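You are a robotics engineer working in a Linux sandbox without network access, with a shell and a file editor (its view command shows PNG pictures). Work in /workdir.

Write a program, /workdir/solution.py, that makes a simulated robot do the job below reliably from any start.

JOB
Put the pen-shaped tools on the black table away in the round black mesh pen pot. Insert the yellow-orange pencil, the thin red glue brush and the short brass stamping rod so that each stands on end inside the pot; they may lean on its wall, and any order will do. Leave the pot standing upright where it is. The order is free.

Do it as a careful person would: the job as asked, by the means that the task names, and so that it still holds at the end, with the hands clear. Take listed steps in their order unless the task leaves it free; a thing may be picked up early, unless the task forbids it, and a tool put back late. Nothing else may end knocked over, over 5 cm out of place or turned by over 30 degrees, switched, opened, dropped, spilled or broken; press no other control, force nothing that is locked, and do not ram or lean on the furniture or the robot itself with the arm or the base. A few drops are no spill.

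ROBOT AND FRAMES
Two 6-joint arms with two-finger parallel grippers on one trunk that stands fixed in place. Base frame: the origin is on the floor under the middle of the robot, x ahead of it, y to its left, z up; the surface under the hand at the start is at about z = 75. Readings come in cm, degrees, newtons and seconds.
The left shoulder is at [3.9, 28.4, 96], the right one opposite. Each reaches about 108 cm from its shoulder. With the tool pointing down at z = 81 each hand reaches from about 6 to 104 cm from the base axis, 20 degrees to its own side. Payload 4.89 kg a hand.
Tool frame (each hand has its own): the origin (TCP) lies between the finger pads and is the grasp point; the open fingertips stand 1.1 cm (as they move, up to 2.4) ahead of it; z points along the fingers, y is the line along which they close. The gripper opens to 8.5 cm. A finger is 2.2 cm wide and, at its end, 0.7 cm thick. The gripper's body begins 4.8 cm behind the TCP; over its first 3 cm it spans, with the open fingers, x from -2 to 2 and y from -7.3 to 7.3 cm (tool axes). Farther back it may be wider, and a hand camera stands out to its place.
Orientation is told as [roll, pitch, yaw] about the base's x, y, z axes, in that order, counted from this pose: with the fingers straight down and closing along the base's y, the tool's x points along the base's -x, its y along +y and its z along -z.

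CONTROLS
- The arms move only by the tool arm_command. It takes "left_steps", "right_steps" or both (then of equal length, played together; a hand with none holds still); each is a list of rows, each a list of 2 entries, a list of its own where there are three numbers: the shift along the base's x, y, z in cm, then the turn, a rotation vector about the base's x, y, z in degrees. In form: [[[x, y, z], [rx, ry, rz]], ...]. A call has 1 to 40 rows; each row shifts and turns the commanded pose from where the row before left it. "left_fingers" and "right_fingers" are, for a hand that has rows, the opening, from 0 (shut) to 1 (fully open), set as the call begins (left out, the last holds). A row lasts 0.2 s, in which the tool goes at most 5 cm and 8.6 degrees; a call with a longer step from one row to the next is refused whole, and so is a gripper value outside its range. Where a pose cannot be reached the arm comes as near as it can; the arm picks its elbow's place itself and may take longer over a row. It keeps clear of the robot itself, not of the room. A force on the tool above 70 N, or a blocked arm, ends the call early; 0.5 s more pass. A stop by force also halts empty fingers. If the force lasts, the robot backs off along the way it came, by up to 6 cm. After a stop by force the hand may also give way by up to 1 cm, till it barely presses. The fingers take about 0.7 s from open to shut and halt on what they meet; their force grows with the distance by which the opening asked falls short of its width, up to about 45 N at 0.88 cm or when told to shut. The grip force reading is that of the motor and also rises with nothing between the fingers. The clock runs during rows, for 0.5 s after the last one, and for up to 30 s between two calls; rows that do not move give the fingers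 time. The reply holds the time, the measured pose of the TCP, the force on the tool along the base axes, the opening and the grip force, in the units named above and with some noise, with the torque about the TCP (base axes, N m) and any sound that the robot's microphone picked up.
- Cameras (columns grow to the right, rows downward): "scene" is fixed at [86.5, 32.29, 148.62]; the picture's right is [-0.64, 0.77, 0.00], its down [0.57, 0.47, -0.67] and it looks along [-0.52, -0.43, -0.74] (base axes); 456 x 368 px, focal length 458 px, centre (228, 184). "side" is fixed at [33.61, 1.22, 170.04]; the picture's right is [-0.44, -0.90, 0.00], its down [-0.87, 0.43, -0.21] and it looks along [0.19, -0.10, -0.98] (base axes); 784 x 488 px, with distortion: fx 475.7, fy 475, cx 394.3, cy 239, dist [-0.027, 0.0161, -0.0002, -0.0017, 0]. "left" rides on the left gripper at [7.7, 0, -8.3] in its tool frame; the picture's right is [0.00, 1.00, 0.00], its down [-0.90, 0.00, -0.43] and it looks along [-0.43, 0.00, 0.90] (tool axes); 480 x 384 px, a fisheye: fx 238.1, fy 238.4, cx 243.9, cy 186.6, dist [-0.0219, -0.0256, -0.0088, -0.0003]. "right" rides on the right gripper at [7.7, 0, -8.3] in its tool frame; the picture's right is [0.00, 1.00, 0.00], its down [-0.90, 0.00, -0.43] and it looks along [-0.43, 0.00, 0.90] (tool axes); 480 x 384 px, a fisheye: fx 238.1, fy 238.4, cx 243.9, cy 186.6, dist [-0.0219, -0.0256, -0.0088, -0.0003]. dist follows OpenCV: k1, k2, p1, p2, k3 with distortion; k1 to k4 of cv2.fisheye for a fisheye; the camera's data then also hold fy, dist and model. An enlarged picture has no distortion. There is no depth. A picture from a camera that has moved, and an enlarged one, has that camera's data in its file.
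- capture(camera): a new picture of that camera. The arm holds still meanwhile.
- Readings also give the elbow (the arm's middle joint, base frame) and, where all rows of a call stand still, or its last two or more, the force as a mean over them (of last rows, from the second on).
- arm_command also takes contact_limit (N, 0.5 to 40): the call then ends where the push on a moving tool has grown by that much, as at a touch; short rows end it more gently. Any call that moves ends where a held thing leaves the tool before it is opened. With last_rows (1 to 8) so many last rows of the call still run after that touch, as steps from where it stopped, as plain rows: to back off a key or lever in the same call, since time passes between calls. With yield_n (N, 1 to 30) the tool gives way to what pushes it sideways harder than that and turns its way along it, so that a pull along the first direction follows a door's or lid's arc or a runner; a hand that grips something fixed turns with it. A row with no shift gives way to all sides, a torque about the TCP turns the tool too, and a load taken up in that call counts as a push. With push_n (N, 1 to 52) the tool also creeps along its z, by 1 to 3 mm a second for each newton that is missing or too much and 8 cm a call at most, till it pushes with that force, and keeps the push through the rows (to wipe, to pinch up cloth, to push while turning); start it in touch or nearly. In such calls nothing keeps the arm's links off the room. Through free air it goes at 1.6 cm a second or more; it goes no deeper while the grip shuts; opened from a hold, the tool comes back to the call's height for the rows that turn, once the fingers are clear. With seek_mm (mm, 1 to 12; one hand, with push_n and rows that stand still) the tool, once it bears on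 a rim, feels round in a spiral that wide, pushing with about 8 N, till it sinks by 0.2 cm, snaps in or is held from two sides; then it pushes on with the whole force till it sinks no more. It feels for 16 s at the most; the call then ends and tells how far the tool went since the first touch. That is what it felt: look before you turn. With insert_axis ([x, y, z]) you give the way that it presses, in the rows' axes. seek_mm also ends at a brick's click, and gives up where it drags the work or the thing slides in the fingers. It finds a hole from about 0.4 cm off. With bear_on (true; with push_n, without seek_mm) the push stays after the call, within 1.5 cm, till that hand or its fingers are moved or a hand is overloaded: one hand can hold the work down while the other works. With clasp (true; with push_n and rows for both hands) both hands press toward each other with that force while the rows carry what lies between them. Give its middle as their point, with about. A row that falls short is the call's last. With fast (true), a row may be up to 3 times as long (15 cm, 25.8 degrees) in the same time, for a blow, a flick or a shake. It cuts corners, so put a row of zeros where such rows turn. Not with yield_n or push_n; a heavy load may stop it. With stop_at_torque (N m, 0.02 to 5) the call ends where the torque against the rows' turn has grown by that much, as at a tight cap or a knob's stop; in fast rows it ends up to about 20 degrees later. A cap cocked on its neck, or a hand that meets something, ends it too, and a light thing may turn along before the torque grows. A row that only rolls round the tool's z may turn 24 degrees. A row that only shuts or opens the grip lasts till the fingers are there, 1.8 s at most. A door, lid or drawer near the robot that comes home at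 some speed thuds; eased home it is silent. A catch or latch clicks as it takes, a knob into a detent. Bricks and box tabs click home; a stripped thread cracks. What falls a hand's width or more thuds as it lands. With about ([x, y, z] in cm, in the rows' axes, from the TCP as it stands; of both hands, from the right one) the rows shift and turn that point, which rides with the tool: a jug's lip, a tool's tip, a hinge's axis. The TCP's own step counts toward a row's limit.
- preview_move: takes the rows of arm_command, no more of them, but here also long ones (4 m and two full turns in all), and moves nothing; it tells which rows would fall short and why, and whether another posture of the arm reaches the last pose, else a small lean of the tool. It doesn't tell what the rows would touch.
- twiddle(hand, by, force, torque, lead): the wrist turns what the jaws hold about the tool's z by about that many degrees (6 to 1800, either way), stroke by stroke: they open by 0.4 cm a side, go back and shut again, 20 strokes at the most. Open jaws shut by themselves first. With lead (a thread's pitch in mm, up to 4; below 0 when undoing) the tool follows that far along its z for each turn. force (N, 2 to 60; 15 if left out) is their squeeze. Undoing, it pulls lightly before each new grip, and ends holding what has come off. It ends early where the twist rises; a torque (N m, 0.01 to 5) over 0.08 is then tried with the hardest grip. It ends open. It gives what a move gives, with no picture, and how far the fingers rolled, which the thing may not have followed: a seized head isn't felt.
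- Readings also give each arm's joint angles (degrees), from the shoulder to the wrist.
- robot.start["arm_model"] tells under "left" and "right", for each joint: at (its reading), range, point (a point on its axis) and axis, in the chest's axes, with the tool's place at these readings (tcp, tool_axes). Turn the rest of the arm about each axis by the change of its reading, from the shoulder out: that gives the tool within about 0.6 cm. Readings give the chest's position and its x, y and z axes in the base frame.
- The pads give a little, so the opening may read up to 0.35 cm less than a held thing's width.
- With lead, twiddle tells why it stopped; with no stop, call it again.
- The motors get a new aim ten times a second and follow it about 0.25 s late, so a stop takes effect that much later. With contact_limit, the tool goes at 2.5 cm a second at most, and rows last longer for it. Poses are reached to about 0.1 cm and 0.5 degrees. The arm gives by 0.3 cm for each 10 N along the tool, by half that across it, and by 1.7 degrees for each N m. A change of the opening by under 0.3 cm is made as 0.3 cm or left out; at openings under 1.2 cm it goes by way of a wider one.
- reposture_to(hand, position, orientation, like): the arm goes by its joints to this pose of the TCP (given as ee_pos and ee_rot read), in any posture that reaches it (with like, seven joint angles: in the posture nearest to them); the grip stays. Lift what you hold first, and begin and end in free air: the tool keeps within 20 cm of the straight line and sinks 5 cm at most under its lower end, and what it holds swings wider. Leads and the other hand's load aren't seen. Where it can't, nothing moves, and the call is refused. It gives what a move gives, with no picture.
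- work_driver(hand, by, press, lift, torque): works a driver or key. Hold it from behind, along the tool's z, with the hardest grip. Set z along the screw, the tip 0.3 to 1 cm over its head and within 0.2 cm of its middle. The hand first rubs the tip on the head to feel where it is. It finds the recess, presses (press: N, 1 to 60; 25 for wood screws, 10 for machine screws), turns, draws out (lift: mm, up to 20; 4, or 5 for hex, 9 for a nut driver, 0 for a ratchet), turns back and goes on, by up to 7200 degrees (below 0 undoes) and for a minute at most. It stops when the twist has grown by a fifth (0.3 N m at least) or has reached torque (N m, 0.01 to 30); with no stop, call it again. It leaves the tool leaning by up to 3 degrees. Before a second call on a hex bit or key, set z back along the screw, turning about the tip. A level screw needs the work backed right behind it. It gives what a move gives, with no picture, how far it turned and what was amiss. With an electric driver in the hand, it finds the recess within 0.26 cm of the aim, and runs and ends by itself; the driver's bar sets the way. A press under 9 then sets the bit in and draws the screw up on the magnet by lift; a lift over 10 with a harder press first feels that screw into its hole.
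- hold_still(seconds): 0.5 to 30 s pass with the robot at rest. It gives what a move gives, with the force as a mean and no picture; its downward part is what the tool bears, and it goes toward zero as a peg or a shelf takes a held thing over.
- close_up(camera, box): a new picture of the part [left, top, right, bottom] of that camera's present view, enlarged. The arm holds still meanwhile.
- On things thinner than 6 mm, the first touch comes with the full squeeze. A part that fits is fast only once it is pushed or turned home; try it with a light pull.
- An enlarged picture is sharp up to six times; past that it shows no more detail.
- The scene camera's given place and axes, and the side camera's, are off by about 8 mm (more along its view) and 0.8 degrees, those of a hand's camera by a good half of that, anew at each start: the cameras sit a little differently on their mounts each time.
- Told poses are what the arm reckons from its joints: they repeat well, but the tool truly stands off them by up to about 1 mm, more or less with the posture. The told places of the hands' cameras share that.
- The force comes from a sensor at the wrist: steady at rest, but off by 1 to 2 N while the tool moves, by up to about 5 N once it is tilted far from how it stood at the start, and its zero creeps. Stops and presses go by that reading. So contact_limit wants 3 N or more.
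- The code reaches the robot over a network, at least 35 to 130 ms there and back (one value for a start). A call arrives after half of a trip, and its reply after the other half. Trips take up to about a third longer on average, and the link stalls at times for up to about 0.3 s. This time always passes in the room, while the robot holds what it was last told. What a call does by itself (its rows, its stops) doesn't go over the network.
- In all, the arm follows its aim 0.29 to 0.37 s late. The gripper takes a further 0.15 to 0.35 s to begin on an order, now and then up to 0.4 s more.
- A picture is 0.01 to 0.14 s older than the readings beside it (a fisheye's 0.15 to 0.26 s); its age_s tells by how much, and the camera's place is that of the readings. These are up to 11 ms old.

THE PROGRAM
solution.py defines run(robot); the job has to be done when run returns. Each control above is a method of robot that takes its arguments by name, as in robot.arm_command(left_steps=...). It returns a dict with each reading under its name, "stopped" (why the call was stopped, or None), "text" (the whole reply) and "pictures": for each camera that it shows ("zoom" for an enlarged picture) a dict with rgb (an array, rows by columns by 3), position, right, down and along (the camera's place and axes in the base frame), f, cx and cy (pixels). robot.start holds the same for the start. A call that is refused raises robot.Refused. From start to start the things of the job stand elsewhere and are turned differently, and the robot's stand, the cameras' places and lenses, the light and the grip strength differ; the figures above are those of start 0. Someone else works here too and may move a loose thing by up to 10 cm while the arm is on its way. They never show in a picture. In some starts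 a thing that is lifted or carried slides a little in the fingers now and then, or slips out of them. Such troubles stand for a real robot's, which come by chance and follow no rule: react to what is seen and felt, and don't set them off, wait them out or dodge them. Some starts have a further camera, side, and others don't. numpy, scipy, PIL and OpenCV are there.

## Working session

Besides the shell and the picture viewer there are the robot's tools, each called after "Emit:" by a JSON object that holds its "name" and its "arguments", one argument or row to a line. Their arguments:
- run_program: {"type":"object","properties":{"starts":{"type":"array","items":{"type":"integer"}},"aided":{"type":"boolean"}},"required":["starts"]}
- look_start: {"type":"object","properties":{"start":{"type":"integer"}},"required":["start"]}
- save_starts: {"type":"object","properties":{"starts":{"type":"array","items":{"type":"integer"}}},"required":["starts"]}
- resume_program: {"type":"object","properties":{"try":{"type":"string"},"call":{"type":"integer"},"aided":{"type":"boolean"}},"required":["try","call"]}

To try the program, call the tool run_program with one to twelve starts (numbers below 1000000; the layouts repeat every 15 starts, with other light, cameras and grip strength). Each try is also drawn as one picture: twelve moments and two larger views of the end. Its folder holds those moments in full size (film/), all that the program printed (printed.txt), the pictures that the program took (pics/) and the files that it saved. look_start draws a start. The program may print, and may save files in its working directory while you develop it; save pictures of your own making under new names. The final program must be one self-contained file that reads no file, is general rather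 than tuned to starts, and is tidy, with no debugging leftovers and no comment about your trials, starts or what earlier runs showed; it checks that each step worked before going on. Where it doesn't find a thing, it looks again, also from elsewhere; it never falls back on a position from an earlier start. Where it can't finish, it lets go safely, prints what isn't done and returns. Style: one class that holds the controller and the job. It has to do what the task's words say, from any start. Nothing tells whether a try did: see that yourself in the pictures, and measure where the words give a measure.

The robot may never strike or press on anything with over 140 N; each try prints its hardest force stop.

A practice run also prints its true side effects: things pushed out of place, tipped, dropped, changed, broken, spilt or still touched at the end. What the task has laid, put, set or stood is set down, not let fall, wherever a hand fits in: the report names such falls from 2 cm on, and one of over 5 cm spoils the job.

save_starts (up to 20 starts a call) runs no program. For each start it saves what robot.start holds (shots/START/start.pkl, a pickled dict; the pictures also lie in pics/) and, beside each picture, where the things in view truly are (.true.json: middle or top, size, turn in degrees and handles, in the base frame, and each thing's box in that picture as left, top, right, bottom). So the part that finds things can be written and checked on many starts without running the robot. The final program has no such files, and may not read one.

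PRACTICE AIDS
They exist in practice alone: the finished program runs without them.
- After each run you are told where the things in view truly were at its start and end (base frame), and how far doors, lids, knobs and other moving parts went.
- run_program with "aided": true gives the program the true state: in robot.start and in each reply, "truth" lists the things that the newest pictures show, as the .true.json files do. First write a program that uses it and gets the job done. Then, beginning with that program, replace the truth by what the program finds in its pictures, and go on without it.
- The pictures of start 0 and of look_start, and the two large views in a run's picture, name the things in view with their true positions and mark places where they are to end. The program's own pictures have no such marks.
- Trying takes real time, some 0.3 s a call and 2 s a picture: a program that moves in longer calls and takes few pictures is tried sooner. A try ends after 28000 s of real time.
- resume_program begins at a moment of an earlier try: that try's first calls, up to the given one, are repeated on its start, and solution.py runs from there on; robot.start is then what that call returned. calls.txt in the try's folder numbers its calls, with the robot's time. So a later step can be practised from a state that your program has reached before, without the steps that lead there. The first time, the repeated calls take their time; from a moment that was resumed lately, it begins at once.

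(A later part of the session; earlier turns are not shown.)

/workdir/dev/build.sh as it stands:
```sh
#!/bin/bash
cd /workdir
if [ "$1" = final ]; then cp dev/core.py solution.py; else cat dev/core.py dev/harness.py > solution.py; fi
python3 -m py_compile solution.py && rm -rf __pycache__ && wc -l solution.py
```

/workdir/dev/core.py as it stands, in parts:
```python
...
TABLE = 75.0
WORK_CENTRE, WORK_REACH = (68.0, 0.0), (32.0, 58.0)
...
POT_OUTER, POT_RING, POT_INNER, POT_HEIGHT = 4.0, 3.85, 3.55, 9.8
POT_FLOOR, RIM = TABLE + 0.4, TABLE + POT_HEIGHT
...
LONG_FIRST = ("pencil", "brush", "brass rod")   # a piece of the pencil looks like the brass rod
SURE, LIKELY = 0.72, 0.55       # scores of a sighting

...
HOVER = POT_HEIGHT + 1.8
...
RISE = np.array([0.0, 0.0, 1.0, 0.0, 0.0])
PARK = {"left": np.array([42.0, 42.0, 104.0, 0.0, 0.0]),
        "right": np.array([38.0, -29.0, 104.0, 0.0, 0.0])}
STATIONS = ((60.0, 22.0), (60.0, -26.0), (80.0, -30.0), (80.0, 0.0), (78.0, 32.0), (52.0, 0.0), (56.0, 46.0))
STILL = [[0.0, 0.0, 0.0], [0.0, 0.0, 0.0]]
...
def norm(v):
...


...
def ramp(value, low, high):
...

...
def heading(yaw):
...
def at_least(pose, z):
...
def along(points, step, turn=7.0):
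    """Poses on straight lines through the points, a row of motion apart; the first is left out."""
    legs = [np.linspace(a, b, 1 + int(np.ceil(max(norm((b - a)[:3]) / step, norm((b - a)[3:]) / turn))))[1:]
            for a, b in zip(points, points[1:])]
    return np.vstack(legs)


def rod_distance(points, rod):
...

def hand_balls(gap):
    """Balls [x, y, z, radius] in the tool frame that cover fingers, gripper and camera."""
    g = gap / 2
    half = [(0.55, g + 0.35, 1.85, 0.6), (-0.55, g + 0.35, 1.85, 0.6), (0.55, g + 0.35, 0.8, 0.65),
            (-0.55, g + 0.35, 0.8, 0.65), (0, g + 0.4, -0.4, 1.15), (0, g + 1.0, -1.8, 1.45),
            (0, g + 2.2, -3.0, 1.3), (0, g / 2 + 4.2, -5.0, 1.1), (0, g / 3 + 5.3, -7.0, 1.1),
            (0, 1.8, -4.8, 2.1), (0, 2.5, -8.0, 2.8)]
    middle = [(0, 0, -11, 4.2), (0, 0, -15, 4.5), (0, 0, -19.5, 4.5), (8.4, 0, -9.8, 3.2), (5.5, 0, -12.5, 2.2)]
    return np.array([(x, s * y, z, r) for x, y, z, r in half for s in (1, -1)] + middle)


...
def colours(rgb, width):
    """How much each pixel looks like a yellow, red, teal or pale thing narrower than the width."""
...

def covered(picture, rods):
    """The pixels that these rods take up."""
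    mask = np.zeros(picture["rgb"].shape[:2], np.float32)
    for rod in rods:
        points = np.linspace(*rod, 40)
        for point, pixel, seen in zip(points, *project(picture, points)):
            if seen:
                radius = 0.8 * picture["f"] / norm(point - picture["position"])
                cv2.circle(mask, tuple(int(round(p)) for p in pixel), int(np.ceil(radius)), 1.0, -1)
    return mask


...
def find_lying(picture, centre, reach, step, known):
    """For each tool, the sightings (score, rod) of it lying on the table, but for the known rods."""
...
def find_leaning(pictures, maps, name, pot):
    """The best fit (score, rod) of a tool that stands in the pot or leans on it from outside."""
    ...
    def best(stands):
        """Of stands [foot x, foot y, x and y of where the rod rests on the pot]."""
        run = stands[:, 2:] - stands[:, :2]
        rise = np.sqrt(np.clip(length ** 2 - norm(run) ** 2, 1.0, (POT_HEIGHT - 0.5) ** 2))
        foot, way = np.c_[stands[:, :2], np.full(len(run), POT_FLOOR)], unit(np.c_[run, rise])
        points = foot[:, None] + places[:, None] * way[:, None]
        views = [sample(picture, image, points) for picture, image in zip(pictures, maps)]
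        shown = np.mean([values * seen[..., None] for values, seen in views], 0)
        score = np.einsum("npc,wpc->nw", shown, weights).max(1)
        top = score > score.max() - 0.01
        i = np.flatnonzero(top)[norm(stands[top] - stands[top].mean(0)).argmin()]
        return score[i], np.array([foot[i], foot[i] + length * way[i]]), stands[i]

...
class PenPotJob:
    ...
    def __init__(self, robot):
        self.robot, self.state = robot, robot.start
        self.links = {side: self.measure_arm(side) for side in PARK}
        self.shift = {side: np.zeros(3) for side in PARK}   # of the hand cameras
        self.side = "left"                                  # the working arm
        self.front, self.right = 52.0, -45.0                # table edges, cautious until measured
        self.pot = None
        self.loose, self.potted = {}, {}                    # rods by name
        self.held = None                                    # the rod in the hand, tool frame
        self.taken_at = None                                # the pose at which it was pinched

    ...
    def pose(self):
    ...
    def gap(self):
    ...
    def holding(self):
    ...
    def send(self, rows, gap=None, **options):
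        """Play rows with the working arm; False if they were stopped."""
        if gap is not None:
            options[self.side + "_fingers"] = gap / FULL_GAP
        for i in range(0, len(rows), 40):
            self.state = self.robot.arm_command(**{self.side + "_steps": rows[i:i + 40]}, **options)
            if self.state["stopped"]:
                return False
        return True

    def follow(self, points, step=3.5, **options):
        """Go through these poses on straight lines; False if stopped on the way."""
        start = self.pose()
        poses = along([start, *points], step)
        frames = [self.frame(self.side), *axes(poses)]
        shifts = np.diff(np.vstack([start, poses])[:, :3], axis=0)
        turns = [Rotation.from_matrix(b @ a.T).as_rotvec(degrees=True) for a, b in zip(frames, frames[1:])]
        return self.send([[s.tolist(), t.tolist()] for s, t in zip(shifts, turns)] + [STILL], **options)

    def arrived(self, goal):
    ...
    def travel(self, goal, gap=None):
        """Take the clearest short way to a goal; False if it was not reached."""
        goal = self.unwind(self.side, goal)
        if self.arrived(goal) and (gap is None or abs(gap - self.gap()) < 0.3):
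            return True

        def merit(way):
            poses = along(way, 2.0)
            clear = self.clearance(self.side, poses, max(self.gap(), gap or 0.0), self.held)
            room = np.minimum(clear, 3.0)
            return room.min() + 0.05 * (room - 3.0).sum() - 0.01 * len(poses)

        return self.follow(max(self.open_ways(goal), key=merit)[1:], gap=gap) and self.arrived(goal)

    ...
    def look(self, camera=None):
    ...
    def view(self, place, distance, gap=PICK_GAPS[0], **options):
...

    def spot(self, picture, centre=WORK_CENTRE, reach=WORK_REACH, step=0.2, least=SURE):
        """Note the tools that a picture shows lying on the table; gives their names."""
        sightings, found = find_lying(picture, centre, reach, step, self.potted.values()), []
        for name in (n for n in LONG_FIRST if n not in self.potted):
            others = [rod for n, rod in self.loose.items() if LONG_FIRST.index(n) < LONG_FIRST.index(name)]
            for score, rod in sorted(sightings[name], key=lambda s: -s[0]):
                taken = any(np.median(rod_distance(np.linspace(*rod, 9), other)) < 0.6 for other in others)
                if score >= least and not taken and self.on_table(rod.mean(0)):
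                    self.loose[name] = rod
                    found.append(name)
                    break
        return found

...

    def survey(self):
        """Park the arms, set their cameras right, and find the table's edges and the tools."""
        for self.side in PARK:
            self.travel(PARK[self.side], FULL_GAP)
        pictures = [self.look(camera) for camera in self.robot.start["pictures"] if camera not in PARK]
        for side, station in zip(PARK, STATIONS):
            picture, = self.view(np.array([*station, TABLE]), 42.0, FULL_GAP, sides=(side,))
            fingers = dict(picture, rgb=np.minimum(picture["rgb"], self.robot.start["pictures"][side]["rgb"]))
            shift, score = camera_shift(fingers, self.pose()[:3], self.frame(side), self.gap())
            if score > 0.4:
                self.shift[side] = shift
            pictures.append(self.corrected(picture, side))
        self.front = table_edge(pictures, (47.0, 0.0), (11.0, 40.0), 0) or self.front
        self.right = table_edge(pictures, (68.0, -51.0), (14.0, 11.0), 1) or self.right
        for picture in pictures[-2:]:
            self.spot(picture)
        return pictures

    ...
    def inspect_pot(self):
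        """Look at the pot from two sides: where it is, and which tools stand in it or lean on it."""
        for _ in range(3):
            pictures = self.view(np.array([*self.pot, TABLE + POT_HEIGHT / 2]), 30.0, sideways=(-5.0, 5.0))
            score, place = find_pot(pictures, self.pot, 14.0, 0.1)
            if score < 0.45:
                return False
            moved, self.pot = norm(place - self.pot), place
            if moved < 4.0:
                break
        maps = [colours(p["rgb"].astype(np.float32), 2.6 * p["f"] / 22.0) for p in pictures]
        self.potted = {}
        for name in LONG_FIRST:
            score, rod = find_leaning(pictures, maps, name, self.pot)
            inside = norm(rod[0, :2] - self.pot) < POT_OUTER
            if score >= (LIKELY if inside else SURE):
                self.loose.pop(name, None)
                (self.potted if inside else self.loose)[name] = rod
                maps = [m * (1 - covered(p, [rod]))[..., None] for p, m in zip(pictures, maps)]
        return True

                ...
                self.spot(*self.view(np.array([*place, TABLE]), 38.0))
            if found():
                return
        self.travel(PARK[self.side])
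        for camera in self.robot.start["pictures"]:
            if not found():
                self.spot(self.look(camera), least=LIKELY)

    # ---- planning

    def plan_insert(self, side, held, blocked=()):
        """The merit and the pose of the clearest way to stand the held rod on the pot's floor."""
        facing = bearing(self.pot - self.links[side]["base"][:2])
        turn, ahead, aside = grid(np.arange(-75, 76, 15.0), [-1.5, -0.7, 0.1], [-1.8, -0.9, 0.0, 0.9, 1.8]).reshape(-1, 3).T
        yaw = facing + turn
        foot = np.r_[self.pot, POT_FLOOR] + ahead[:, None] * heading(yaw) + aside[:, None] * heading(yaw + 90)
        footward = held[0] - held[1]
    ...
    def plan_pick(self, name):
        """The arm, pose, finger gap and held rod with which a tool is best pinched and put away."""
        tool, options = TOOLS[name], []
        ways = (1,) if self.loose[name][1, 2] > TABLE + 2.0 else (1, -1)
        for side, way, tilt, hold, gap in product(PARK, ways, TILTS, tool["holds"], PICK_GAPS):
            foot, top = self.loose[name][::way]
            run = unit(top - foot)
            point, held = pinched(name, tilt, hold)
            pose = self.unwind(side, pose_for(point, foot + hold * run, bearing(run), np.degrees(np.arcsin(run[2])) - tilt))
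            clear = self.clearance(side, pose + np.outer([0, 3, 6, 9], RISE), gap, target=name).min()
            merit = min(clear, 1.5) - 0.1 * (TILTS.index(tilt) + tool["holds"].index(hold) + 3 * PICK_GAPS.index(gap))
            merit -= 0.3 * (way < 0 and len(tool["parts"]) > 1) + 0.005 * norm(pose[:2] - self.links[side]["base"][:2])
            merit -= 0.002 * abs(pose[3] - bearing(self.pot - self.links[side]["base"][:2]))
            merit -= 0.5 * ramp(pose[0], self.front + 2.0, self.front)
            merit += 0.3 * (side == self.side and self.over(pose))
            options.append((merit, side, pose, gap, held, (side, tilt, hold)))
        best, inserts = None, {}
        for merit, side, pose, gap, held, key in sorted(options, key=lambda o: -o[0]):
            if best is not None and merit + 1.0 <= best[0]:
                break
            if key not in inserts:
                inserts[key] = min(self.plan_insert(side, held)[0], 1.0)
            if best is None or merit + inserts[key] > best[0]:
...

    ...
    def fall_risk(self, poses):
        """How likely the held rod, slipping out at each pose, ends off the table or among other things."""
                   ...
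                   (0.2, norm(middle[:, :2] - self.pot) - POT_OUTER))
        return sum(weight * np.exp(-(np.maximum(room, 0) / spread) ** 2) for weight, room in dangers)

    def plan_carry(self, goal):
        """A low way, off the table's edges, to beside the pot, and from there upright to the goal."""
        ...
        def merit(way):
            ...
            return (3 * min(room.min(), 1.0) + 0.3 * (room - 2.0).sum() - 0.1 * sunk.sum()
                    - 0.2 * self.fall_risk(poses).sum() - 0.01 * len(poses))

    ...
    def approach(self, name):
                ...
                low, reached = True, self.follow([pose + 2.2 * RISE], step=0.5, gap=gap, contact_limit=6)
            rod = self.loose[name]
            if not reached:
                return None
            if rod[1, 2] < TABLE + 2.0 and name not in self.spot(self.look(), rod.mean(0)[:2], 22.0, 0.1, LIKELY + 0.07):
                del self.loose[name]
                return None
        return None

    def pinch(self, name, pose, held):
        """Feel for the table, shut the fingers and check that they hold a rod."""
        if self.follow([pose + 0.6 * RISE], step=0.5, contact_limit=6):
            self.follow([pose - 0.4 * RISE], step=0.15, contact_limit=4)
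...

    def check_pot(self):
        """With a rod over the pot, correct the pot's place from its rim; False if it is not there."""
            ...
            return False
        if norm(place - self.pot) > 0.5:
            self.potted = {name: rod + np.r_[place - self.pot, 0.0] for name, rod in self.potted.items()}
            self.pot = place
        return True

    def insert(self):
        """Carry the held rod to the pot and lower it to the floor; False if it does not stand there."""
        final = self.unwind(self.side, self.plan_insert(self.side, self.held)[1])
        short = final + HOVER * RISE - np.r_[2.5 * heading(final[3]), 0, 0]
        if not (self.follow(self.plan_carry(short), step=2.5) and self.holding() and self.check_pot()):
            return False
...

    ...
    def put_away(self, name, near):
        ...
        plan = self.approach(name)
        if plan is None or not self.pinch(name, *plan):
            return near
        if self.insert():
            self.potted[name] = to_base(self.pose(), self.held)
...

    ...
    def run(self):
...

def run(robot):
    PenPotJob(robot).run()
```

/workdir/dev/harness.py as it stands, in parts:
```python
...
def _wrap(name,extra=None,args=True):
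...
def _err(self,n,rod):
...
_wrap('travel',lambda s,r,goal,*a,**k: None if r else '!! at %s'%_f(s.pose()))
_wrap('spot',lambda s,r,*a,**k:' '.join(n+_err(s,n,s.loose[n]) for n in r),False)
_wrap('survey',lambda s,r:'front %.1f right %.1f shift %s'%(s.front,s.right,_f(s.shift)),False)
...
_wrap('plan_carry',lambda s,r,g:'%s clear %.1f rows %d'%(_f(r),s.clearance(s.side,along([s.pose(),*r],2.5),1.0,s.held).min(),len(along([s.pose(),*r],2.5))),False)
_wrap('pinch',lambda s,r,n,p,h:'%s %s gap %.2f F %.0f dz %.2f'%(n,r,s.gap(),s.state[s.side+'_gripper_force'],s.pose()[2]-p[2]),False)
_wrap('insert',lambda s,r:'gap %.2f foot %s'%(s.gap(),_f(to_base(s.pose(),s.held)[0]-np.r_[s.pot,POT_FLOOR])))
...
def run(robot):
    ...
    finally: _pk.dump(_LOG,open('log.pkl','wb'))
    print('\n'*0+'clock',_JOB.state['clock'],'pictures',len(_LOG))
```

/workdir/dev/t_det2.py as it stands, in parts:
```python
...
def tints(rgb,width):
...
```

View /workdir/v/a.png

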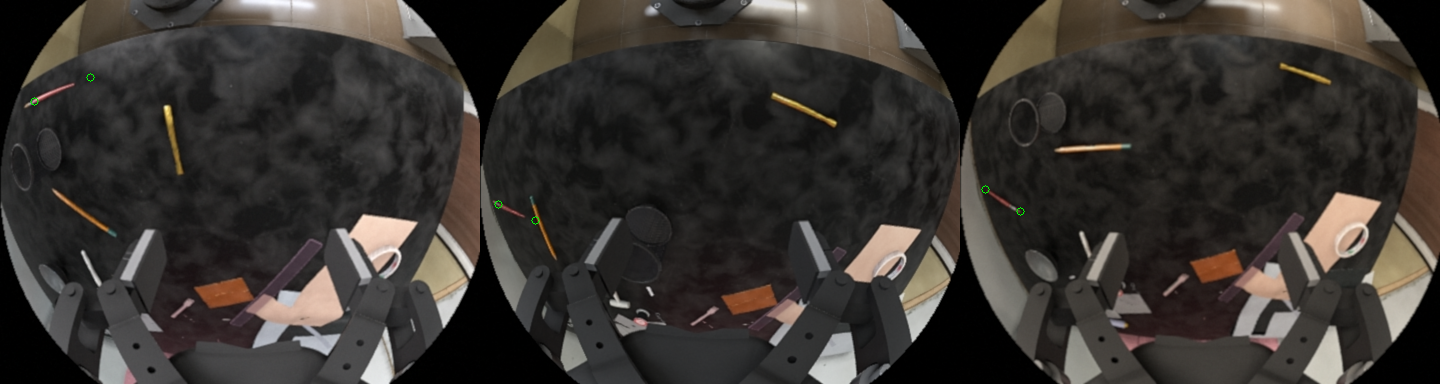

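```bash
cd /workdir && python3 - <<'E'
import re
s=open('dev/core.py').read()
def rep(a,b,n=1):
    global s
    assert s.count(a)>=1,a
    s=s.replace(a,b,n)
rep('SURE, LIKELY = 0.72, 0.55       # scores of a sighting','SURE, LIKELY = 0.75, 0.65       # scores of a sighting')
rep('''def covered(picture, rods):''','''def tints(rgb):
    """The same colours by their tint against the surroundings: brass in the pot is dark but keeps its tint."""
    ground = cv2.medianBlur(rgb, 71).astype(np.float32)
    r, g, b = np.moveaxis(np.log((cv2.GaussianBlur(rgb.astype(np.float32), (0, 0), 1.0) + 15) / (ground + 15)), -1, 0)
    warm = ramp(r - b, 0.13, 0.3)
    yellow = ramp((g - b) / np.maximum(r - b, 0.01), 0.33, 0.53)
    pale = ramp(np.minimum(g, b), 0.3, 0.6) * (1 - warm)
    maps = np.dstack([warm * yellow, warm * (1 - yellow), ramp(g - r, 0.05, 0.2), pale])
    return cv2.GaussianBlur(maps.astype(np.float32), (0, 0), 1.2)


def covered(picture, rods):''')
rep('''        shown = np.mean([values * seen[..., None] for values, seen in views], 0)
''','''        shown = np.array([values * seen[..., None] for values, seen in views])
        shown = (shown.mean(0) + shown.min(0)) / 2
''')
rep('self.front, self.right = 52.0, -45.0                # table edges, cautious until measured','self.front, self.right = 42.0, -46.0                # the table\'s edges, until they are measured')
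a=s.index('    def spot(self'); b=s.index('    def survey(self)')
s=s[:a]+'''    def sightings(self, picture, centre=WORK_CENTRE, reach=WORK_REACH, step=0.2, expected=None):
        """The tools that a picture shows lying on the table; less proof is asked of an expected one."""
        raised = {**self.potted, **{name: rod for name, rod in self.loose.items() if not lies(rod)}}
        candidates, found = find_lying(picture, centre, reach, step, raised.values()), {}
        for rank, name in enumerate(LONG_FIRST):
            longer = [rod for other, rod in {**self.loose, **found}.items() if other in LONG_FIRST[:rank]]
            for score, rod in sorted(candidates[name], key=lambda candidate: candidate[0]):
                on_table = (rod.mean(0)[:2] > [self.front + 0.3, self.right]).all()
                taken = any(np.median(rod_distance(np.linspace(*rod, 9), other)) < 0.6 for other in longer)
                if score >= (LIKELY if name == expected else SURE) and on_table and not taken and name not in raised:
                    found[name] = rod
        return found

'''+s[b:]
rep('''def hand_balls(gap):''','''def lies(rod):
    return rod[:, 2].max() < TABLE + 2.0


def hand_balls(gap):''')
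rep('''        for picture in pictures[-2:]:
            self.spot(picture)
''','''        for picture in pictures[-2:]:
            self.loose.update(self.sightings(picture))
''')
a=s.index('        maps = [colours(p["rgb"]'); b=s.index('    # ---- planning')
s=s[:a]+'''        first, second = (self.sightings(picture, self.pot, 26.0) for picture in pictures)
        lying = {name: rod for name, rod in first.items()
                 if name in second and norm(rod.mean(0) - second[name].mean(0)) < 0.9}
        self.loose.update(lying)
        before, self.potted, maps = self.potted, {}, [tints(picture["rgb"]) for picture in pictures]
        for name in (n for n in LONG_FIRST if n not in lying):
            others = [rod for other, rod in {**self.loose, **self.potted}.items() if other != name]
            free = [image * (1 - covered(picture, others))[..., None] for picture, image in zip(pictures, maps)]
            score, rod = find_leaning(pictures, free, name, self.pot)
            inside = norm(rod[0, :2] - self.pot) < POT_OUTER
            if score >= (LIKELY if inside else SURE):
                self.loose.pop(name, None)
                (self.potted if inside else self.loose)[name] = rod
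            elif name == LONG_FIRST[-1] and name in before and self.potted:
                self.potted[name] = before[name]        # the longer tools hide the short rod
        return True

    def search(self, name, near):
        """Look for a tool near a place, at the pot, all over the table and through the fixed cameras."""
        def found():
            return name in self.loose or name in self.potted

        places = [near, *sorted(STATIONS, key=lambda station: norm(station - near))]
        places.insert(0 if norm(near - self.pot) < 20.0 else 1, None)
        for place in places:
            if place is None:
                self.inspect_pot()
            else:
                self.loose.update(self.sightings(*self.view(np.array([*place, TABLE]), 38.0)))
            if found():
                return
        self.travel(PARK[self.side])
        for camera in self.robot.start["pictures"]:
            if not found():
                self.loose.update(self.sightings(self.look(camera), expected=name))

'''+s[b:]
rep('ways = (1,) if self.loose[name][1, 2] > TABLE + 2.0 else (1, -1)','ways = (1, -1) if lies(self.loose[name]) else (1,)')
rep('''        return sum(weight * np.exp(-(np.maximum(room, 0) / spread) ** 2) for weight, room in dangers)''',
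'''        return 0.02 * spread + sum(weight * np.exp(-(np.maximum(room, 0) / spread) ** 2) for weight, room in dangers)''')
rep('''                    - 0.2 * self.fall_risk(poses).sum() - 0.01 * len(poses))''','''                    - 0.2 * self.fall_risk(poses).sum())''')
rep('''            rod = self.loose[name]
            if not reached:
                return None
            if rod[1, 2] < TABLE + 2.0 and name not in self.spot(self.look(), rod.mean(0)[:2], 22.0, 0.1, LIKELY + 0.07):
                del self.loose[name]
                return None
        return None
''','''            if not reached:
                break
            if lies(self.loose[name]):
                seen = self.sightings(self.look(), self.loose[name].mean(0)[:2], 22.0, 0.1, name)
                if name not in seen:
                    break
                self.loose.update(seen)
        self.follow([at_least(self.pose(), RIM + 2.0)])
        return None
''')
rep('''        if plan is None or not self.pinch(name, *plan):
            return near
''','''        del self.loose[name]
        if plan is None or not self.pinch(*plan):
            return near
''')
rep('def pinch(self, name, pose, held):','def pinch(self, pose, held):')
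rep('''                del self.loose[name]
                return True
''','''                return True
''')
rep('''        short = final + HOVER * RISE - np.r_[2.5 * heading(final[3]), 0, 0]
        if not (self.follow(self.plan_carry(short), step=2.5) and self.holding() and self.check_pot()):''','''        if not (self.follow(self.plan_carry(final + HOVER * RISE), step=2.5) and self.holding() and self.check_pot()):''')
rep('''        if self.arrived(goal) and (gap is None or abs(gap - self.gap()) < 0.3):
            return True

''','''
''')
rep('''        poses = along([start, *points], step)
''','''        poses = along([start, *points], step)
''')
rep('''    legs = [np.linspace(a, b, 1 + int(np.ceil(max(norm((b - a)[:3]) / step, norm((b - a)[3:]) / turn))))[1:]
            for a, b in zip(points, points[1:])]
    return np.vstack(legs)''','''    legs = [np.linspace(a, b, 1 + int(np.ceil(max(norm((b - a)[:3]) / step, norm((b - a)[3:]) / turn))))[1:]
            for a, b in zip(points, points[1:])]
    return np.vstack(legs + [points[-1]])''')
rep('''"""Poses on straight lines through the points, a row of motion apart; the first is left out."""''','''"""Poses a row of motion apart on straight lines through the points, and one more to settle."""''')
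rep('''for s, t in zip(shifts, turns)] + [STILL], **options)''','''for s, t in zip(shifts, turns)], **options)''')
rep('''        if norm(place - self.pot) > 0.5:
            self.potted = {name: rod + np.r_[place - self.pot, 0.0] for name, rod in self.potted.items()}
            self.pot = place
        return True''','''        self.potted = {name: rod + np.r_[place - self.pot, 0.0] for name, rod in self.potted.items()}
        self.pot = place
        return True''')
open('dev/core.py','w').write(s)
h=open('dev/harness.py').read()
h=h.replace("_wrap('spot',lambda s,r,*a,**k:' '.join(n+_err(s,n,s.loose[n]) for n in r),False)","_wrap('sightings',lambda s,r,*a,**k:' '.join(n+_err(s,n,r[n]) for n in r),False)")
h=h.replace("lambda s,r,n,p,h:'%s %s gap %.2f F %.0f dz %.2f'%(n,r,","lambda s,r,p,h:'%s gap %.2f F %.0f dz %.2f'%(r,")
h=h.replace("""    print('\\n'*0+'clock',_JOB.state['clock'],'pictures',len(_LOG))""","""    print('clock',_JOB.state['clock'],'pictures',len(_LOG))""")
# keep the tool's reply short: details go to a file
h=h.replace("def run(robot):\n","_print=print; _OUT=open('detail.txt','w')\ndef print(*a):\n    _print(*a,file=_OUT,flush=True)\n    if str(a[0]).startswith(('Not done','All three','clock','The upright','A command')): _print(*a)\ndef run(robot):\n")
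open('dev/harness.py','w').write(h)
E
dev/build.sh
```

```text
915 solution.py
```

Emit:
{"name": "run_program", "arguments": {
  "starts": [0,2,3,4,5,6,7],
  "aided": true
}}

```text
start 0: the program ran to its end; ended at 155 s after 69 calls; force stops 0; side effects: none; picture: runs/007_start0/film.png
truly, at the start (base frame, cm): brass flower stamp middle [54.2, 17.1, 75.5], turned -21.0 degrees; pen pot top [59.2, 7.2, 75.4], turned 10.0 degrees; glue brush middle [53.1, -29.9, 75.5], turned -40.0 degrees; pencil middle [62.7, -8.6, 75.4], turned -109.0 degrees; pen pot middle [59.2, 7.2, 79.9], turned 10.0 degrees; metal bowl middle [97.0, -26.8, 77.1], turned -90.0 degrees
truly, at the end (base frame, cm): brass flower stamp middle [60.2, 8.1, 80.2], turned -143.0 degrees; pen pot top [59.2, 7.3, 75.4], turned 10.0 degrees; glue brush middle [59.7, 9.0, 82.6], turned 35.0 degrees; pencil middle [61.2, 7.7, 82.9], turned -142.0 degrees
All three tools stand in the pot.
clock 155.4 pictures 21

start 2: the program ran to its end; ended at 242 s after 124 calls; force stops 0; side effects: none; picture: runs/007_start2/film.png
truly, at the start (base frame, cm): brass flower stamp middle [64.5, 26.6, 75.5], turned 10.0 degrees; pen pot top [59.9, 17.0, 75.4], turned -163.0 degrees; glue brush middle [57.3, -37.7, 75.5], turned -141.0 degrees; pencil middle [50.3, -4.2, 75.4], turned 81.0 degrees; pen pot middle [59.9, 17.0, 79.9], turned -163.0 degrees; clear ruler middle [90.0, 31.2, 75.2], turned 151.0 degrees; lining cloth middle [90.2, 44.4, 75.6], its own corners [[74.0, 62.6, 75.0], [71.1, 47.0, 75.0], [97.2, 26.2, 75.1], [106.8, 46.5, 75.6]], 100% lying open; double-sided tape roll middle [84.1, 55.6, 75.8], turned -90.0 degrees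; leather card holder middle [90.6, 21.7, 75.1], turned -69.0 degrees; zip pull middle [99.1, 40.4, 76.9], turned -68.0 degrees; four-prong pricking iron middle [97.1, 11.1, 75.2], turned -37.0 degrees
truly, at the end (base frame, cm): brass flower stamp middle [61.1, 16.3, 80.2], turned -26.0 degrees; pen pot top [60.0, 16.9, 75.4], turned -163.0 degrees; glue brush middle [61.6, 17.0, 82.4], turned 150.0 degrees; pencil middle [61.3, 15.0, 83.1], turned 165.0 degrees; pen pot middle [60.0, 16.9, 79.9], turned -163.0 degrees
All three tools stand in the pot.
clock 242.2 pictures 44

start 3: the program ran to its end; ended at 182 s after 81 calls; force stops 0; side effects: none; picture: runs/007_start3/film.png
truly, at the start (base frame, cm): brass flower stamp middle [75.3, 6.0, 75.5], turned 156.0 degrees; pen pot top [78.7, -7.9, 75.4], turned 136.0 degrees; glue brush middle [65.9, -15.8, 75.5], turned 118.0 degrees; pencil middle [84.9, -28.9, 75.4], turned -58.0 degrees; pen pot middle [78.7, -7.9, 79.9], turned 136.0 degrees; metal bowl middle [102.0, -31.8, 77.1], turned -90.0 degrees
truly, at the end (base frame, cm): brass flower stamp middle [80.1, -9.0, 80.3], turned 147.0 degrees; pen pot top [78.7, -7.9, 75.4], turned 136.0 degrees; glue brush middle [79.2, -9.6, 82.6], turned -31.0 degrees; pencil middle [80.2, -8.2, 82.6], turned -15.0 degrees
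All three tools stand in the pot.
clock 182.4 pictures 25

start 4: the program ran to its end; ended at 167 s after 75 calls; force stops 0; side effects: none; picture: runs/007_start4/film.png
truly, at the start (base frame, cm): brass flower stamp middle [58.0, 20.9, 75.5], turned -173.0 degrees; pen pot top [57.4, -5.4, 75.4], turned 49.0 degrees; glue brush middle [47.1, -5.1, 75.5], turned -89.0 degrees; pencil middle [70.5, -0.6, 75.4], turned 56.0 degrees; metal bowl middle [92.0, -21.8, 77.1], turned -90.0 degrees; pen pot middle [57.4, -5.4, 79.9], turned 49.0 degrees; tape backing scrap middle [98.6, -14.9, 75.0], its own corners [[97.7, -13.8, 75.0], [98.8, -16.1, 75.0], [99.3, -15.8, 75.0], [98.3, -13.7, 75.0]], 100% lying open; clear ruler middle [90.0, 36.2, 75.2], turned 151.0 degrees; leather card holder middle [90.6, 26.7, 75.1], turned -69.0 degrees; mallet middle [88.1, -4.6, 75.7], turned -177.0 degrees; fur pompom middle [109.7, -32.3, 77.3], turned -90.0 degrees; lining cloth middle [90.2, 49.4, 75.6], its own corners [[74.0, 67.6, 75.0], [71.1, 52.0, 75.0], [97.2, 31.2, 75.1], [106.8, 51.5, 75.6]], 100% lying open
truly, at the end (base frame, cm): brass flower stamp middle [58.6, -6.3, 80.2], turned 138.0 degrees; pen pot top [57.6, -5.5, 75.4], turned 49.0 degrees; glue brush middle [58.9, -5.0, 82.5], turned 29.0 degrees; pencil middle [58.6, -4.2, 82.6], turned 32.0 degrees; pen pot middle [57.6, -5.5, 79.9], turned 49.0 degrees
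All three tools stand in the pot.
clock 167.1 pictures 23

start 5: the program ran to its end; ended at 187 s after 83 calls; force stops 0; side effects: flower stamp leans, it doesn't stand upright; picture: runs/007_start5/film.png
truly, at the start (base frame, cm): brass flower stamp middle [72.7, 34.5, 75.5], turned -132.0 degrees; pen pot top [75.8, 6.5, 75.4], turned 174.0 degrees; glue brush middle [84.2, -31.1, 75.5], turned -7.0 degrees; pencil middle [80.3, -8.2, 75.4], turned 26.0 degrees; pen pot middle [75.8, 6.5, 79.9], turned 174.0 degrees; clear ruler middle [100.0, 31.2, 75.2], turned 151.0 degrees; leather card holder middle [100.6, 21.7, 75.1], turned -69.0 degrees; lining cloth middle [100.2, 44.4, 75.6], its own corners [[84.0, 62.6, 75.0], [81.1, 47.0, 75.0], [107.2, 26.2, 75.1], [116.8, 46.5, 75.6]], 100% lying open; double-sided tape roll middle [94.1, 55.6, 75.8], turned -90.0 degrees; metal bowl middle [102.0, -26.8, 77.1], turned -90.0 degrees; tape backing scrap middle [98.8, -0.1, 75.0], its own corners [[97.2, 0.0, 75.0], [97.3, -0.8, 75.0], [100.2, -0.3, 75.0], [100.0, 0.4, 75.0]], 100% lying open
truly, at the end (base frame, cm): brass flower stamp middle [75.9, 6.3, 79.4], turned 146.0 degrees; pen pot top [76.0, 6.4, 75.4], turned 174.0 degrees; glue brush middle [76.6, 7.9, 82.5], turned 40.0 degrees; pencil middle [77.6, 5.5, 82.9], turned 125.0 degrees
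All three tools stand in the pot.
clock 186.9 pictures 23

start 6: the program ran to its end; ended at 330 s after 176 calls; force stops 0; side effects: pen pot was pushed out of place; picture: runs/007_start6/film.png
truly, at the start (base frame, cm): brass flower stamp middle [75.4, 23.4, 75.5], turned 39.0 degrees; pen pot top [68.0, -3.6, 75.4], turned 73.0 degrees; glue brush middle [53.7, -11.3, 75.5], turned 122.0 degrees; pencil middle [70.3, -27.1, 75.4], turned -157.0 degrees; pen pot middle [68.0, -3.6, 79.9], turned 73.0 degrees; metal bowl middle [92.0, -21.8, 77.1], turned -90.0 degrees; leather card holder middle [90.6, 26.7, 75.1], turned -69.0 degrees; clear ruler middle [90.0, 36.2, 75.2], turned 151.0 degrees; tape backing scrap middle [88.8, 4.9, 75.0], its own corners [[87.2, 5.0, 75.0], [87.3, 4.2, 75.0], [90.2, 4.7, 75.0], [90.0, 5.4, 75.0]], 100% lying open; mallet middle [88.1, -4.6, 75.7], turned -177.0 degrees; tape backing scrap middle [98.6, -14.9, 75.0], its own corners [[97.7, -13.8, 75.0], [98.8, -16.1, 75.0], [99.3, -15.8, 75.0], [98.3, -13.7, 75.0]], 100% lying open
truly, at the end (base frame, cm): brass flower stamp middle [61.9, -3.2, 80.3], turned -152.0 degrees; pen pot top [62.5, -1.3, 75.4], turned 86.0 degrees; glue brush middle [63.9, -1.0, 82.4], turned 175.0 degrees; pencil middle [64.1, -2.0, 82.9], turned 172.0 degrees; pen pot middle [62.5, -1.3, 79.9], turned 86.0 degrees
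All three tools stand in the pot.
clock 329.6 pictures 59

start 7: the program ran to its end; ended at 206 s after 109 calls; force stops 0; side effects: none; picture: runs/007_start7/film.png
truly, at the start (base frame, cm): brass flower stamp middle [68.3, 26.2, 75.5], turned -55.0 degrees; pen pot top [86.9, 6.9, 75.4], turned -100.0 degrees; glue brush middle [68.4, -43.0, 75.5], turned -152.0 degrees; pencil middle [58.1, -19.9, 75.4], turned -160.0 degrees; pen pot middle [86.9, 6.9, 79.9], turned -100.0 degrees
truly, at the end (base frame, cm): brass flower stamp middle [88.1, 6.2, 80.2], turned -25.0 degrees; pen pot top [87.0, 6.8, 75.4], turned -100.0 degrees; glue brush middle [87.9, 8.3, 82.5], turned -161.0 degrees; pencil middle [88.8, 7.3, 82.8], turned -151.0 degrees
All three tools stand in the pot.
clock 205.9 pictures 40
```

```bash
cd /workdir && cat > dev/d.sh <<'E'
#!/bin/bash
grep -v "find_lying\|camera_shift\|put_away\|search(\|as much as" /workdir/runs/$1/detail.txt | grep -v "find_leaning .* 0\.[0-4]" | sed -e 's/\[[0-9.]*s #/[#/; s/plan_pick -> //; s/sightings ->/see/; s/the held thing left the tool.*gap/DROP gap/' | awk '!/^ *[0-9.]+ see +\[#/' | grep "${2:-.}" | cut -c1-${3:-190}
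E
chmod +x dev/d.sh; dev/d.sh 007_start5 "insert\|inspect\|check_pot\|leaning\|STOP\|pinch" ; echo; dev/d.sh 007_start6 | head -90
```

```text
  21.2 inspect_pot() -> True pot [-0.2,-0.2] potted  [#5]
  39.5 pinch ->  True gap 0.99 F 26 dz 0.05 [#7]
  45.2 check_pot() -> True pot [0.2,-0.1] gap 0.99 off(tool) [0.0,0.0,0.0] z [86.8, 96.7] vs [87.0,96.7] [#8]
  56.1 insert() -> True gap 0.99 foot [-0.6,0.4,0.1] [#8]
        find_leaning brass rod 0.99 [[75.6,6.6,75.4],[78.6,5.0,84.8]] true [77.0, 5.8, 80.2] yaw149.0 tilt69 z[75.4, 85.1]
  64.8 inspect_pot() -> True pot [-0.0,0.1] potted brass rod[0.1,-0.0,-0.1]lean20 [#10]
  81.2 pinch ->  True gap 0.84 F 26 dz 0.05 [#12]
  88.4 check_pot() -> True pot [0.1,-0.2] gap 0.84 off(tool) [0.4,-0.0,0.3] z [86.4, 103.7] vs [86.9,104.0] [#13]
  98.9 insert() -> True gap 0.84 foot [-0.4,1.6,0.5] [#13]
        find_leaning pencil 0.93 [[74.6,9.3,75.4],[79.7,3.5,91.2]] true [77.2, 6.2, 83.3] yaw132.0 tilt61 z[75.4, 91.1]
 108.4 inspect_pot() -> True pot [-0.0,0.0] potted pencil[-0.0,0.2,0.0]lean25 brass rod[0.2,-0.3,-0.1]lean20 [#15]
 127.4 pinch ->  True gap 0.80 F 26 dz 0.05 [#17]
 133.2 check_pot() -> True pot [0.1,0.2] gap 0.80 off(tool) [0.0,0.0,0.3] z [86.5, 103.4] vs [86.9,103.4] [#18]
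 143.8 insert() -> True gap 0.76 foot [-2.3,-0.0,0.4] [#18]
        find_leaning pencil 0.87 [[80.0,7.7,75.4],[79.0,3.1,92.4]] true [77.5, 6.4, 83.3] yaw132.0 tilt62 z[75.4, 91.3]
        find_leaning brush 0.89 [[72.8,4.6,75.4],[80.0,10.9,89.4]] true [76.5, 7.8, 82.5] yaw41.0 tilt56 z[75.3, 89.7]
        find_leaning brass rod 0.69 [[79.0,7.0,75.4],[76.6,4.6,84.8]] true [77.0, 5.8, 80.2] yaw149.0 tilt68 z[75.4, 85.1]
 152.9 inspect_pot() -> True pot [-0.2,-0.3] potted brush[-0.1,-0.0,-0.1]lean34 brass rod[0.8,-0.0,-0.1]lean20 [#20]
 176.8 pinch ->  False gap 3.00 F 0 dz 9.56 [#20]
        find_leaning pencil 0.84 [[74.9,9.5,75.4],[80.1,2.0,90.5]] true [77.6, 5.5, 82.9] yaw125.0 tilt57 z[75.4, 90.5]
        find_leaning brush 0.72 [[73.3,5.3,75.4],[79.7,10.7,90.2]] true [76.6, 7.9, 82.5] yaw40.0 tilt58 z[75.3, 89.7]
        find_leaning brass rod 0.55 [[74.1,7.3,75.4],[73.9,8.6,85.3]] true [75.9, 6.3, 79.4] yaw146.0 tilt51 z[75.3, 83.6]
 182.3 inspect_pot() -> True pot [-0.0,0.0] potted pencil[-0.1,0.3,0.0]lean31 brush[-0.1,0.1,0.3]lean29 brass rod[1.9,-0.5,0.7]lean20 [#22]

  15.2 see  pencil[-0.0,-0.1,0.0] brush[-0.1,-0.3,-0.0] brass rod[0.0,-0.2,-0.0] [#3]
  15.2 see  pencil[0.2,-0.1,0.0] brush[0.2,-0.2,-0.0] brass rod[0.4,0.0,-0.0] [#3]
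  15.2 survey ->  front 42.2 right -45.8 shift {left:[0.1,-0.4,-0.2],right:[-0.3,-0.1,0.2]} [#3]
        find_pot 1.02 [-0.8,-0.2]
        find_pot 0.66 [-0.6,0.8]
        find_pot 0.64 [-0.2,0.2]
        find_pot 0.59 [-0.2,-0.4]
        find_pot 0.67 [-0.2,0.2]
  20.2 see  brush[0.2,-0.1,-0.0] [#5]
  20.2 see  brush[0.1,-0.1,-0.0] [#5]
  20.2 inspect_pot() -> True pot [-0.2,0.2] potted  [#5]
  20.2 locate_pot((pic,pic,pic,pic)) -> True  [#5]
  20.2  brass rod left [79.4,26.4,77.6,40.1,-36.0] gap 3 hold 8.5 clear 2.7 ins 0.7 [#5]
  28.5 see  brass rod[-0.1,-0.0,-0.0] [#6]
  28.5  brass rod left [78.9,26.3,77.6,39.3,-36.0] gap 3 hold 8.5 clear 2.7 ins 0.7 [#6]
  32.7 see  brass rod[-0.1,-0.0,-0.0] [#7]
  32.7  brass rod left [78.9,26.3,77.6,38.9,-36.0] gap 3 hold 8.5 clear 2.7 ins 0.7 [#7]
  38.5 pinch ->  True gap 0.97 F 42 dz 0.01 [#7]
  38.5 plan_carry ->  ([79.0,26.3,79.4,38.7,-36.0],[79.0,26.3,82.2,38.7,-36.0],[67.8,6.6,96.9,-36.3,40.0],[67.5,-3.2,96.9,-36.3,40.0]) clear 1.8 rows 24 [#7]
        find_pot 0.98 [0.3,0.0]
  44.1 check_pot() -> True pot [0.3,0.0] gap 0.97 off(tool) [-0.1,-0.1,-0.0] z [86.9, 96.9] vs [87.0,96.7] [#8]
  49.3 send ->  STOP rows 22 {'contact_limit': 4} | stopped in row 13 (left hand): DROP gap 0.00 at [68.0,-3.4,90.8,-36.2,40.1] [#8]
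  49.3 insert() -> False gap 0.00 foot [-0.5,0.4,5.5] [#8]
        find_pot 0.69 [0.0,0.2]
  54.6 see  brush[0.2,-0.2,-0.0] [#10]
  54.6 see  brush[0.1,-0.1,-0.0] [#10]
        find_leaning pencil 0.66 [[68.6,-5.4,75.4],[65.6,-6.5,92.7]] true [70.3, -27.1, 75.4] yaw-157.0 tilt0 z[75.0, 75.7]
  54.6 inspect_pot() -> True pot [0.0,0.2] potted pencil[-3.2,21.1,8.7]lean10 [#10]
  56.3 see  brush[0.2,-0.1,-0.0] [#11]
  58.1 see  brush[0.3,-0.2,-0.0] [#12]
  60.4 see  brush[0.1,-0.2,-0.0] [#13]
  66.4 see  brush[-0.1,-0.4,-0.0] [#15]
  85.3 see  brass rod[-0.6,-23.0,-5.0] [#19]
  85.3  brass rod right [71.5,-27.1,77.6,23.2,-36.0] gap 3 hold 8.5 clear 2.7 ins 0.2 [#19]
  90.6 see  brass rod[2.3,-21.3,-5.0] [#20]
  90.6  brass rod right [74.4,-25.5,77.6,22.7,-36.0] gap 3 hold 8.5 clear 2.7 ins 0.2 [#20]
  92.8 see  brush[0.2,-0.1,-0.0] brass rod[2.3,-21.3,-5.0] [#21]
  92.8  brass rod right [74.4,-25.5,77.6,22.6,-36.0] gap 3 hold 8.5 clear 2.7 ins 0.2 [#21]
  97.3 see  brass rod[3.1,-20.9,-5.0] [#22]
  97.3  brass rod right [75.2,-25.1,77.6,22.6,-36.0] gap 3 hold 8.5 clear 2.7 ins 0.2 [#22]
 103.5 pinch ->  True gap 0.84 F 43 dz 0.05 [#22]
 103.5 plan_carry ->  ([75.2,-25.1,79.4,22.8,-36.4],[75.2,-25.1,82.2,22.8,-36.4],[76.8,-8.5,96.9,-28.2,40.0],[67.0,-2.9,96.9,-28.2,40.0]) clear 1.8 rows 23 [#22]
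        find_pot 0.14 [7.9,0.1]
 109.0 check_pot() -> False pot [5.5,-2.2] gap 0.72 off(tool) [11.4,-2.5,5.4] z [75.3, 85.3] vs [86.9,96.6] [#23]
 109.0 insert() -> False gap 0.72 foot [-1.4,0.6,11.5] [#23]
 122.5 put_back() -> None  [#23]
        find_pot 0.65 [0.2,-0.2]
        find_pot 0.68 [0.3,-0.2]
 130.6 see  brush[0.2,-0.1,-0.0] brass rod[12.0,-22.6,-4.8] [#27]
 130.6 see  brush[0.1,-0.1,-0.0] brass rod[11.7,-22.6,-4.8] [#27]
        find_leaning pencil 0.58 [[62.7,-2.6,75.4],[60.1,-4.5,92.7]] true [70.4, -27.4, 75.4] yaw-157.0 tilt0 z[75.0, 75.7]
 130.6 inspect_pot() -> True pot [0.3,-0.2] potted  [#27]
 130.6  brass rod right [78.1,-24.3,77.6,20.4,-30.0] gap 3 hold 8.5 clear 3.2 ins 0.5 [#27]
 135.0 see  pencil[0.3,0.1,0.0] [#28]
 138.3 see  pencil[0.2,0.0,0.0] brush[0.2,-0.2,-0.0] [#29]
        find_pot 0.63 [0.3,0.0]
 142.7 see  brush[0.2,0.1,-0.0] [#31]
 142.7 see  brush[0.2,-0.2,-0.0] [#31]
        find_leaning pencil 0.58 [[62.9,-2.4,75.4],[60.3,-4.3,92.7]] true [70.4, -27.4, 75.4] yaw-157.0 tilt0 z[75.0, 75.7]
        find_leaning brass rod 0.90 [[63.3,-2.4,75.4],[61.0,-3.4,85.1]] true [61.9, -3.2, 80.3] yaw-152.0 tilt100 z[75.3, 85.3]
 142.7 inspect_pot() -> True pot [0.3,0.0] potted brass rod[0.3,0.3,-0.1]lean14 [#31]
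 142.7  pencil right [74.3,-25.8,77.6,22.5,-22.0] gap 3 hold 12.1 clear 3.7 ins 1.1 [#31]
 146.9 see  pencil[0.3,0.1,0.0] brush[2.4,-3.4,-0.0] [#32]
 146.9  pencil right [74.4,-25.7,77.6,22.6,-22.0] gap 3 hold 12.1 clear 3.7 ins 1.1 [#32]
 151.0 see  pencil[0.2,0.2,0.0] [#33]
 151.0  pencil right [80.4,-31.0,77.6,22.9,-22.0] gap 3 hold 12.1 clear 3.7 ins 1.1 [#33]
 153.2 see  pencil[0.2,0.1,0.0] [#34]
 153.2  pencil right [80.4,-31.0,77.6,23.1,-22.0] gap 3 hold 12.1 clear 3.7 ins 1.1 [#34]
 157.3 see  pencil[0.3,0.1,0.0] [#35]
 157.3  pencil right [80.4,-31.0,77.6,23.1,-22.0] gap 3 hold 12.1 clear 3.7 ins 1.1 [#35]
 163.2 pinch ->  True gap 0.84 F 43 dz 0.04 [#35]
 163.2 plan_carry ->  ([80.4,-31.0,79.5,23.1,-22.3],[74.8,-26.8,82.2,23.1,-22.3],[67.8,-10.0,100.0,20.6,54.0],[62.8,-0.3,100.0,20.6,54.0]) clear 1.8 rows 22 [#35]
 165.8 send ->  STOP rows 22 {} | stopped in row 8 (right hand): DROP gap 0.00 at [73.1,-22.9,86.3,22.5,-4.5] [#35]
 165.8 insert() -> False gap 0.00 foot [-0.4,-26.0,4.9] [#35]
 169.2 see  pencil[0.2,0.1,0.0] brush[0.2,-0.1,-0.0] [#36]
 169.2  pencil right [75.4,-25.7,77.6,25.5,-22.0] gap 3 hold 12.1 clear 3.7 ins 1.1 [#36]
 171.8 see  pencil[0.3,0.2,0.0] brush[2.4,-3.5,-0.0] [#37]
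 171.8  pencil right [75.4,-25.7,77.6,25.4,-22.0] gap 3 hold 12.1 clear 3.7 ins 1.1 [#37]
 175.8 see  pencil[0.3,0.2,0.0] [#38]
 175.8  pencil right [75.4,-25.7,77.6,25.4,-22.0] gap 3 hold 12.1 clear 3.7 ins 1.1 [#38]
 181.5 pinch ->  True gap 0.84 F 43 dz 0.04 [#38]
 181.5 plan_carry ->  ([75.4,-25.7,79.5,25.8,-21.8],[75.4,-25.7,82.2,25.8,-21.8],[67.8,-10.0,100.0,20.6,54.0],[62.8,-0.3,100.0,20.6,54.0]) clear 1.8 rows 20 [#38]
 184.1 send ->  STOP rows 20 {} | stopped in row 9 (right hand): DROP gap 0.00 at [71.8,-18.1,90.6,23.3,14.6] [#38]
 184.1 insert() -> False gap 0.00 foot [0.7,-20.3,5.8] [#38]
        find_pot 0.63 [0.3,-0.3]
 189.2 see  pencil[0.1,0.1,0.0] brush[0.2,-0.1,-0.0] [#40]
 189.2 see  pencil[0.2,0.1,0.0] brush[0.2,-0.2,-0.0] [#40]
        find_leaning brass rod 0.90 [[63.1,-2.5,75.4],[61.0,-3.8,85.1]] true [61.9, -3.2, 80.3] yaw-152.0 tilt100 z[75.3, 85.3]
 189.2 inspect_pot() -> True pot [0.3,-0.3] potted brass rod[0.2,0.1,-0.1]lean14 [#40]
 189.2  pencil right [75.6,-18.0,77.6,32.0,-22.0] gap 3 hold 12.1 clear 3.7 ins 1.0 [#40]
```

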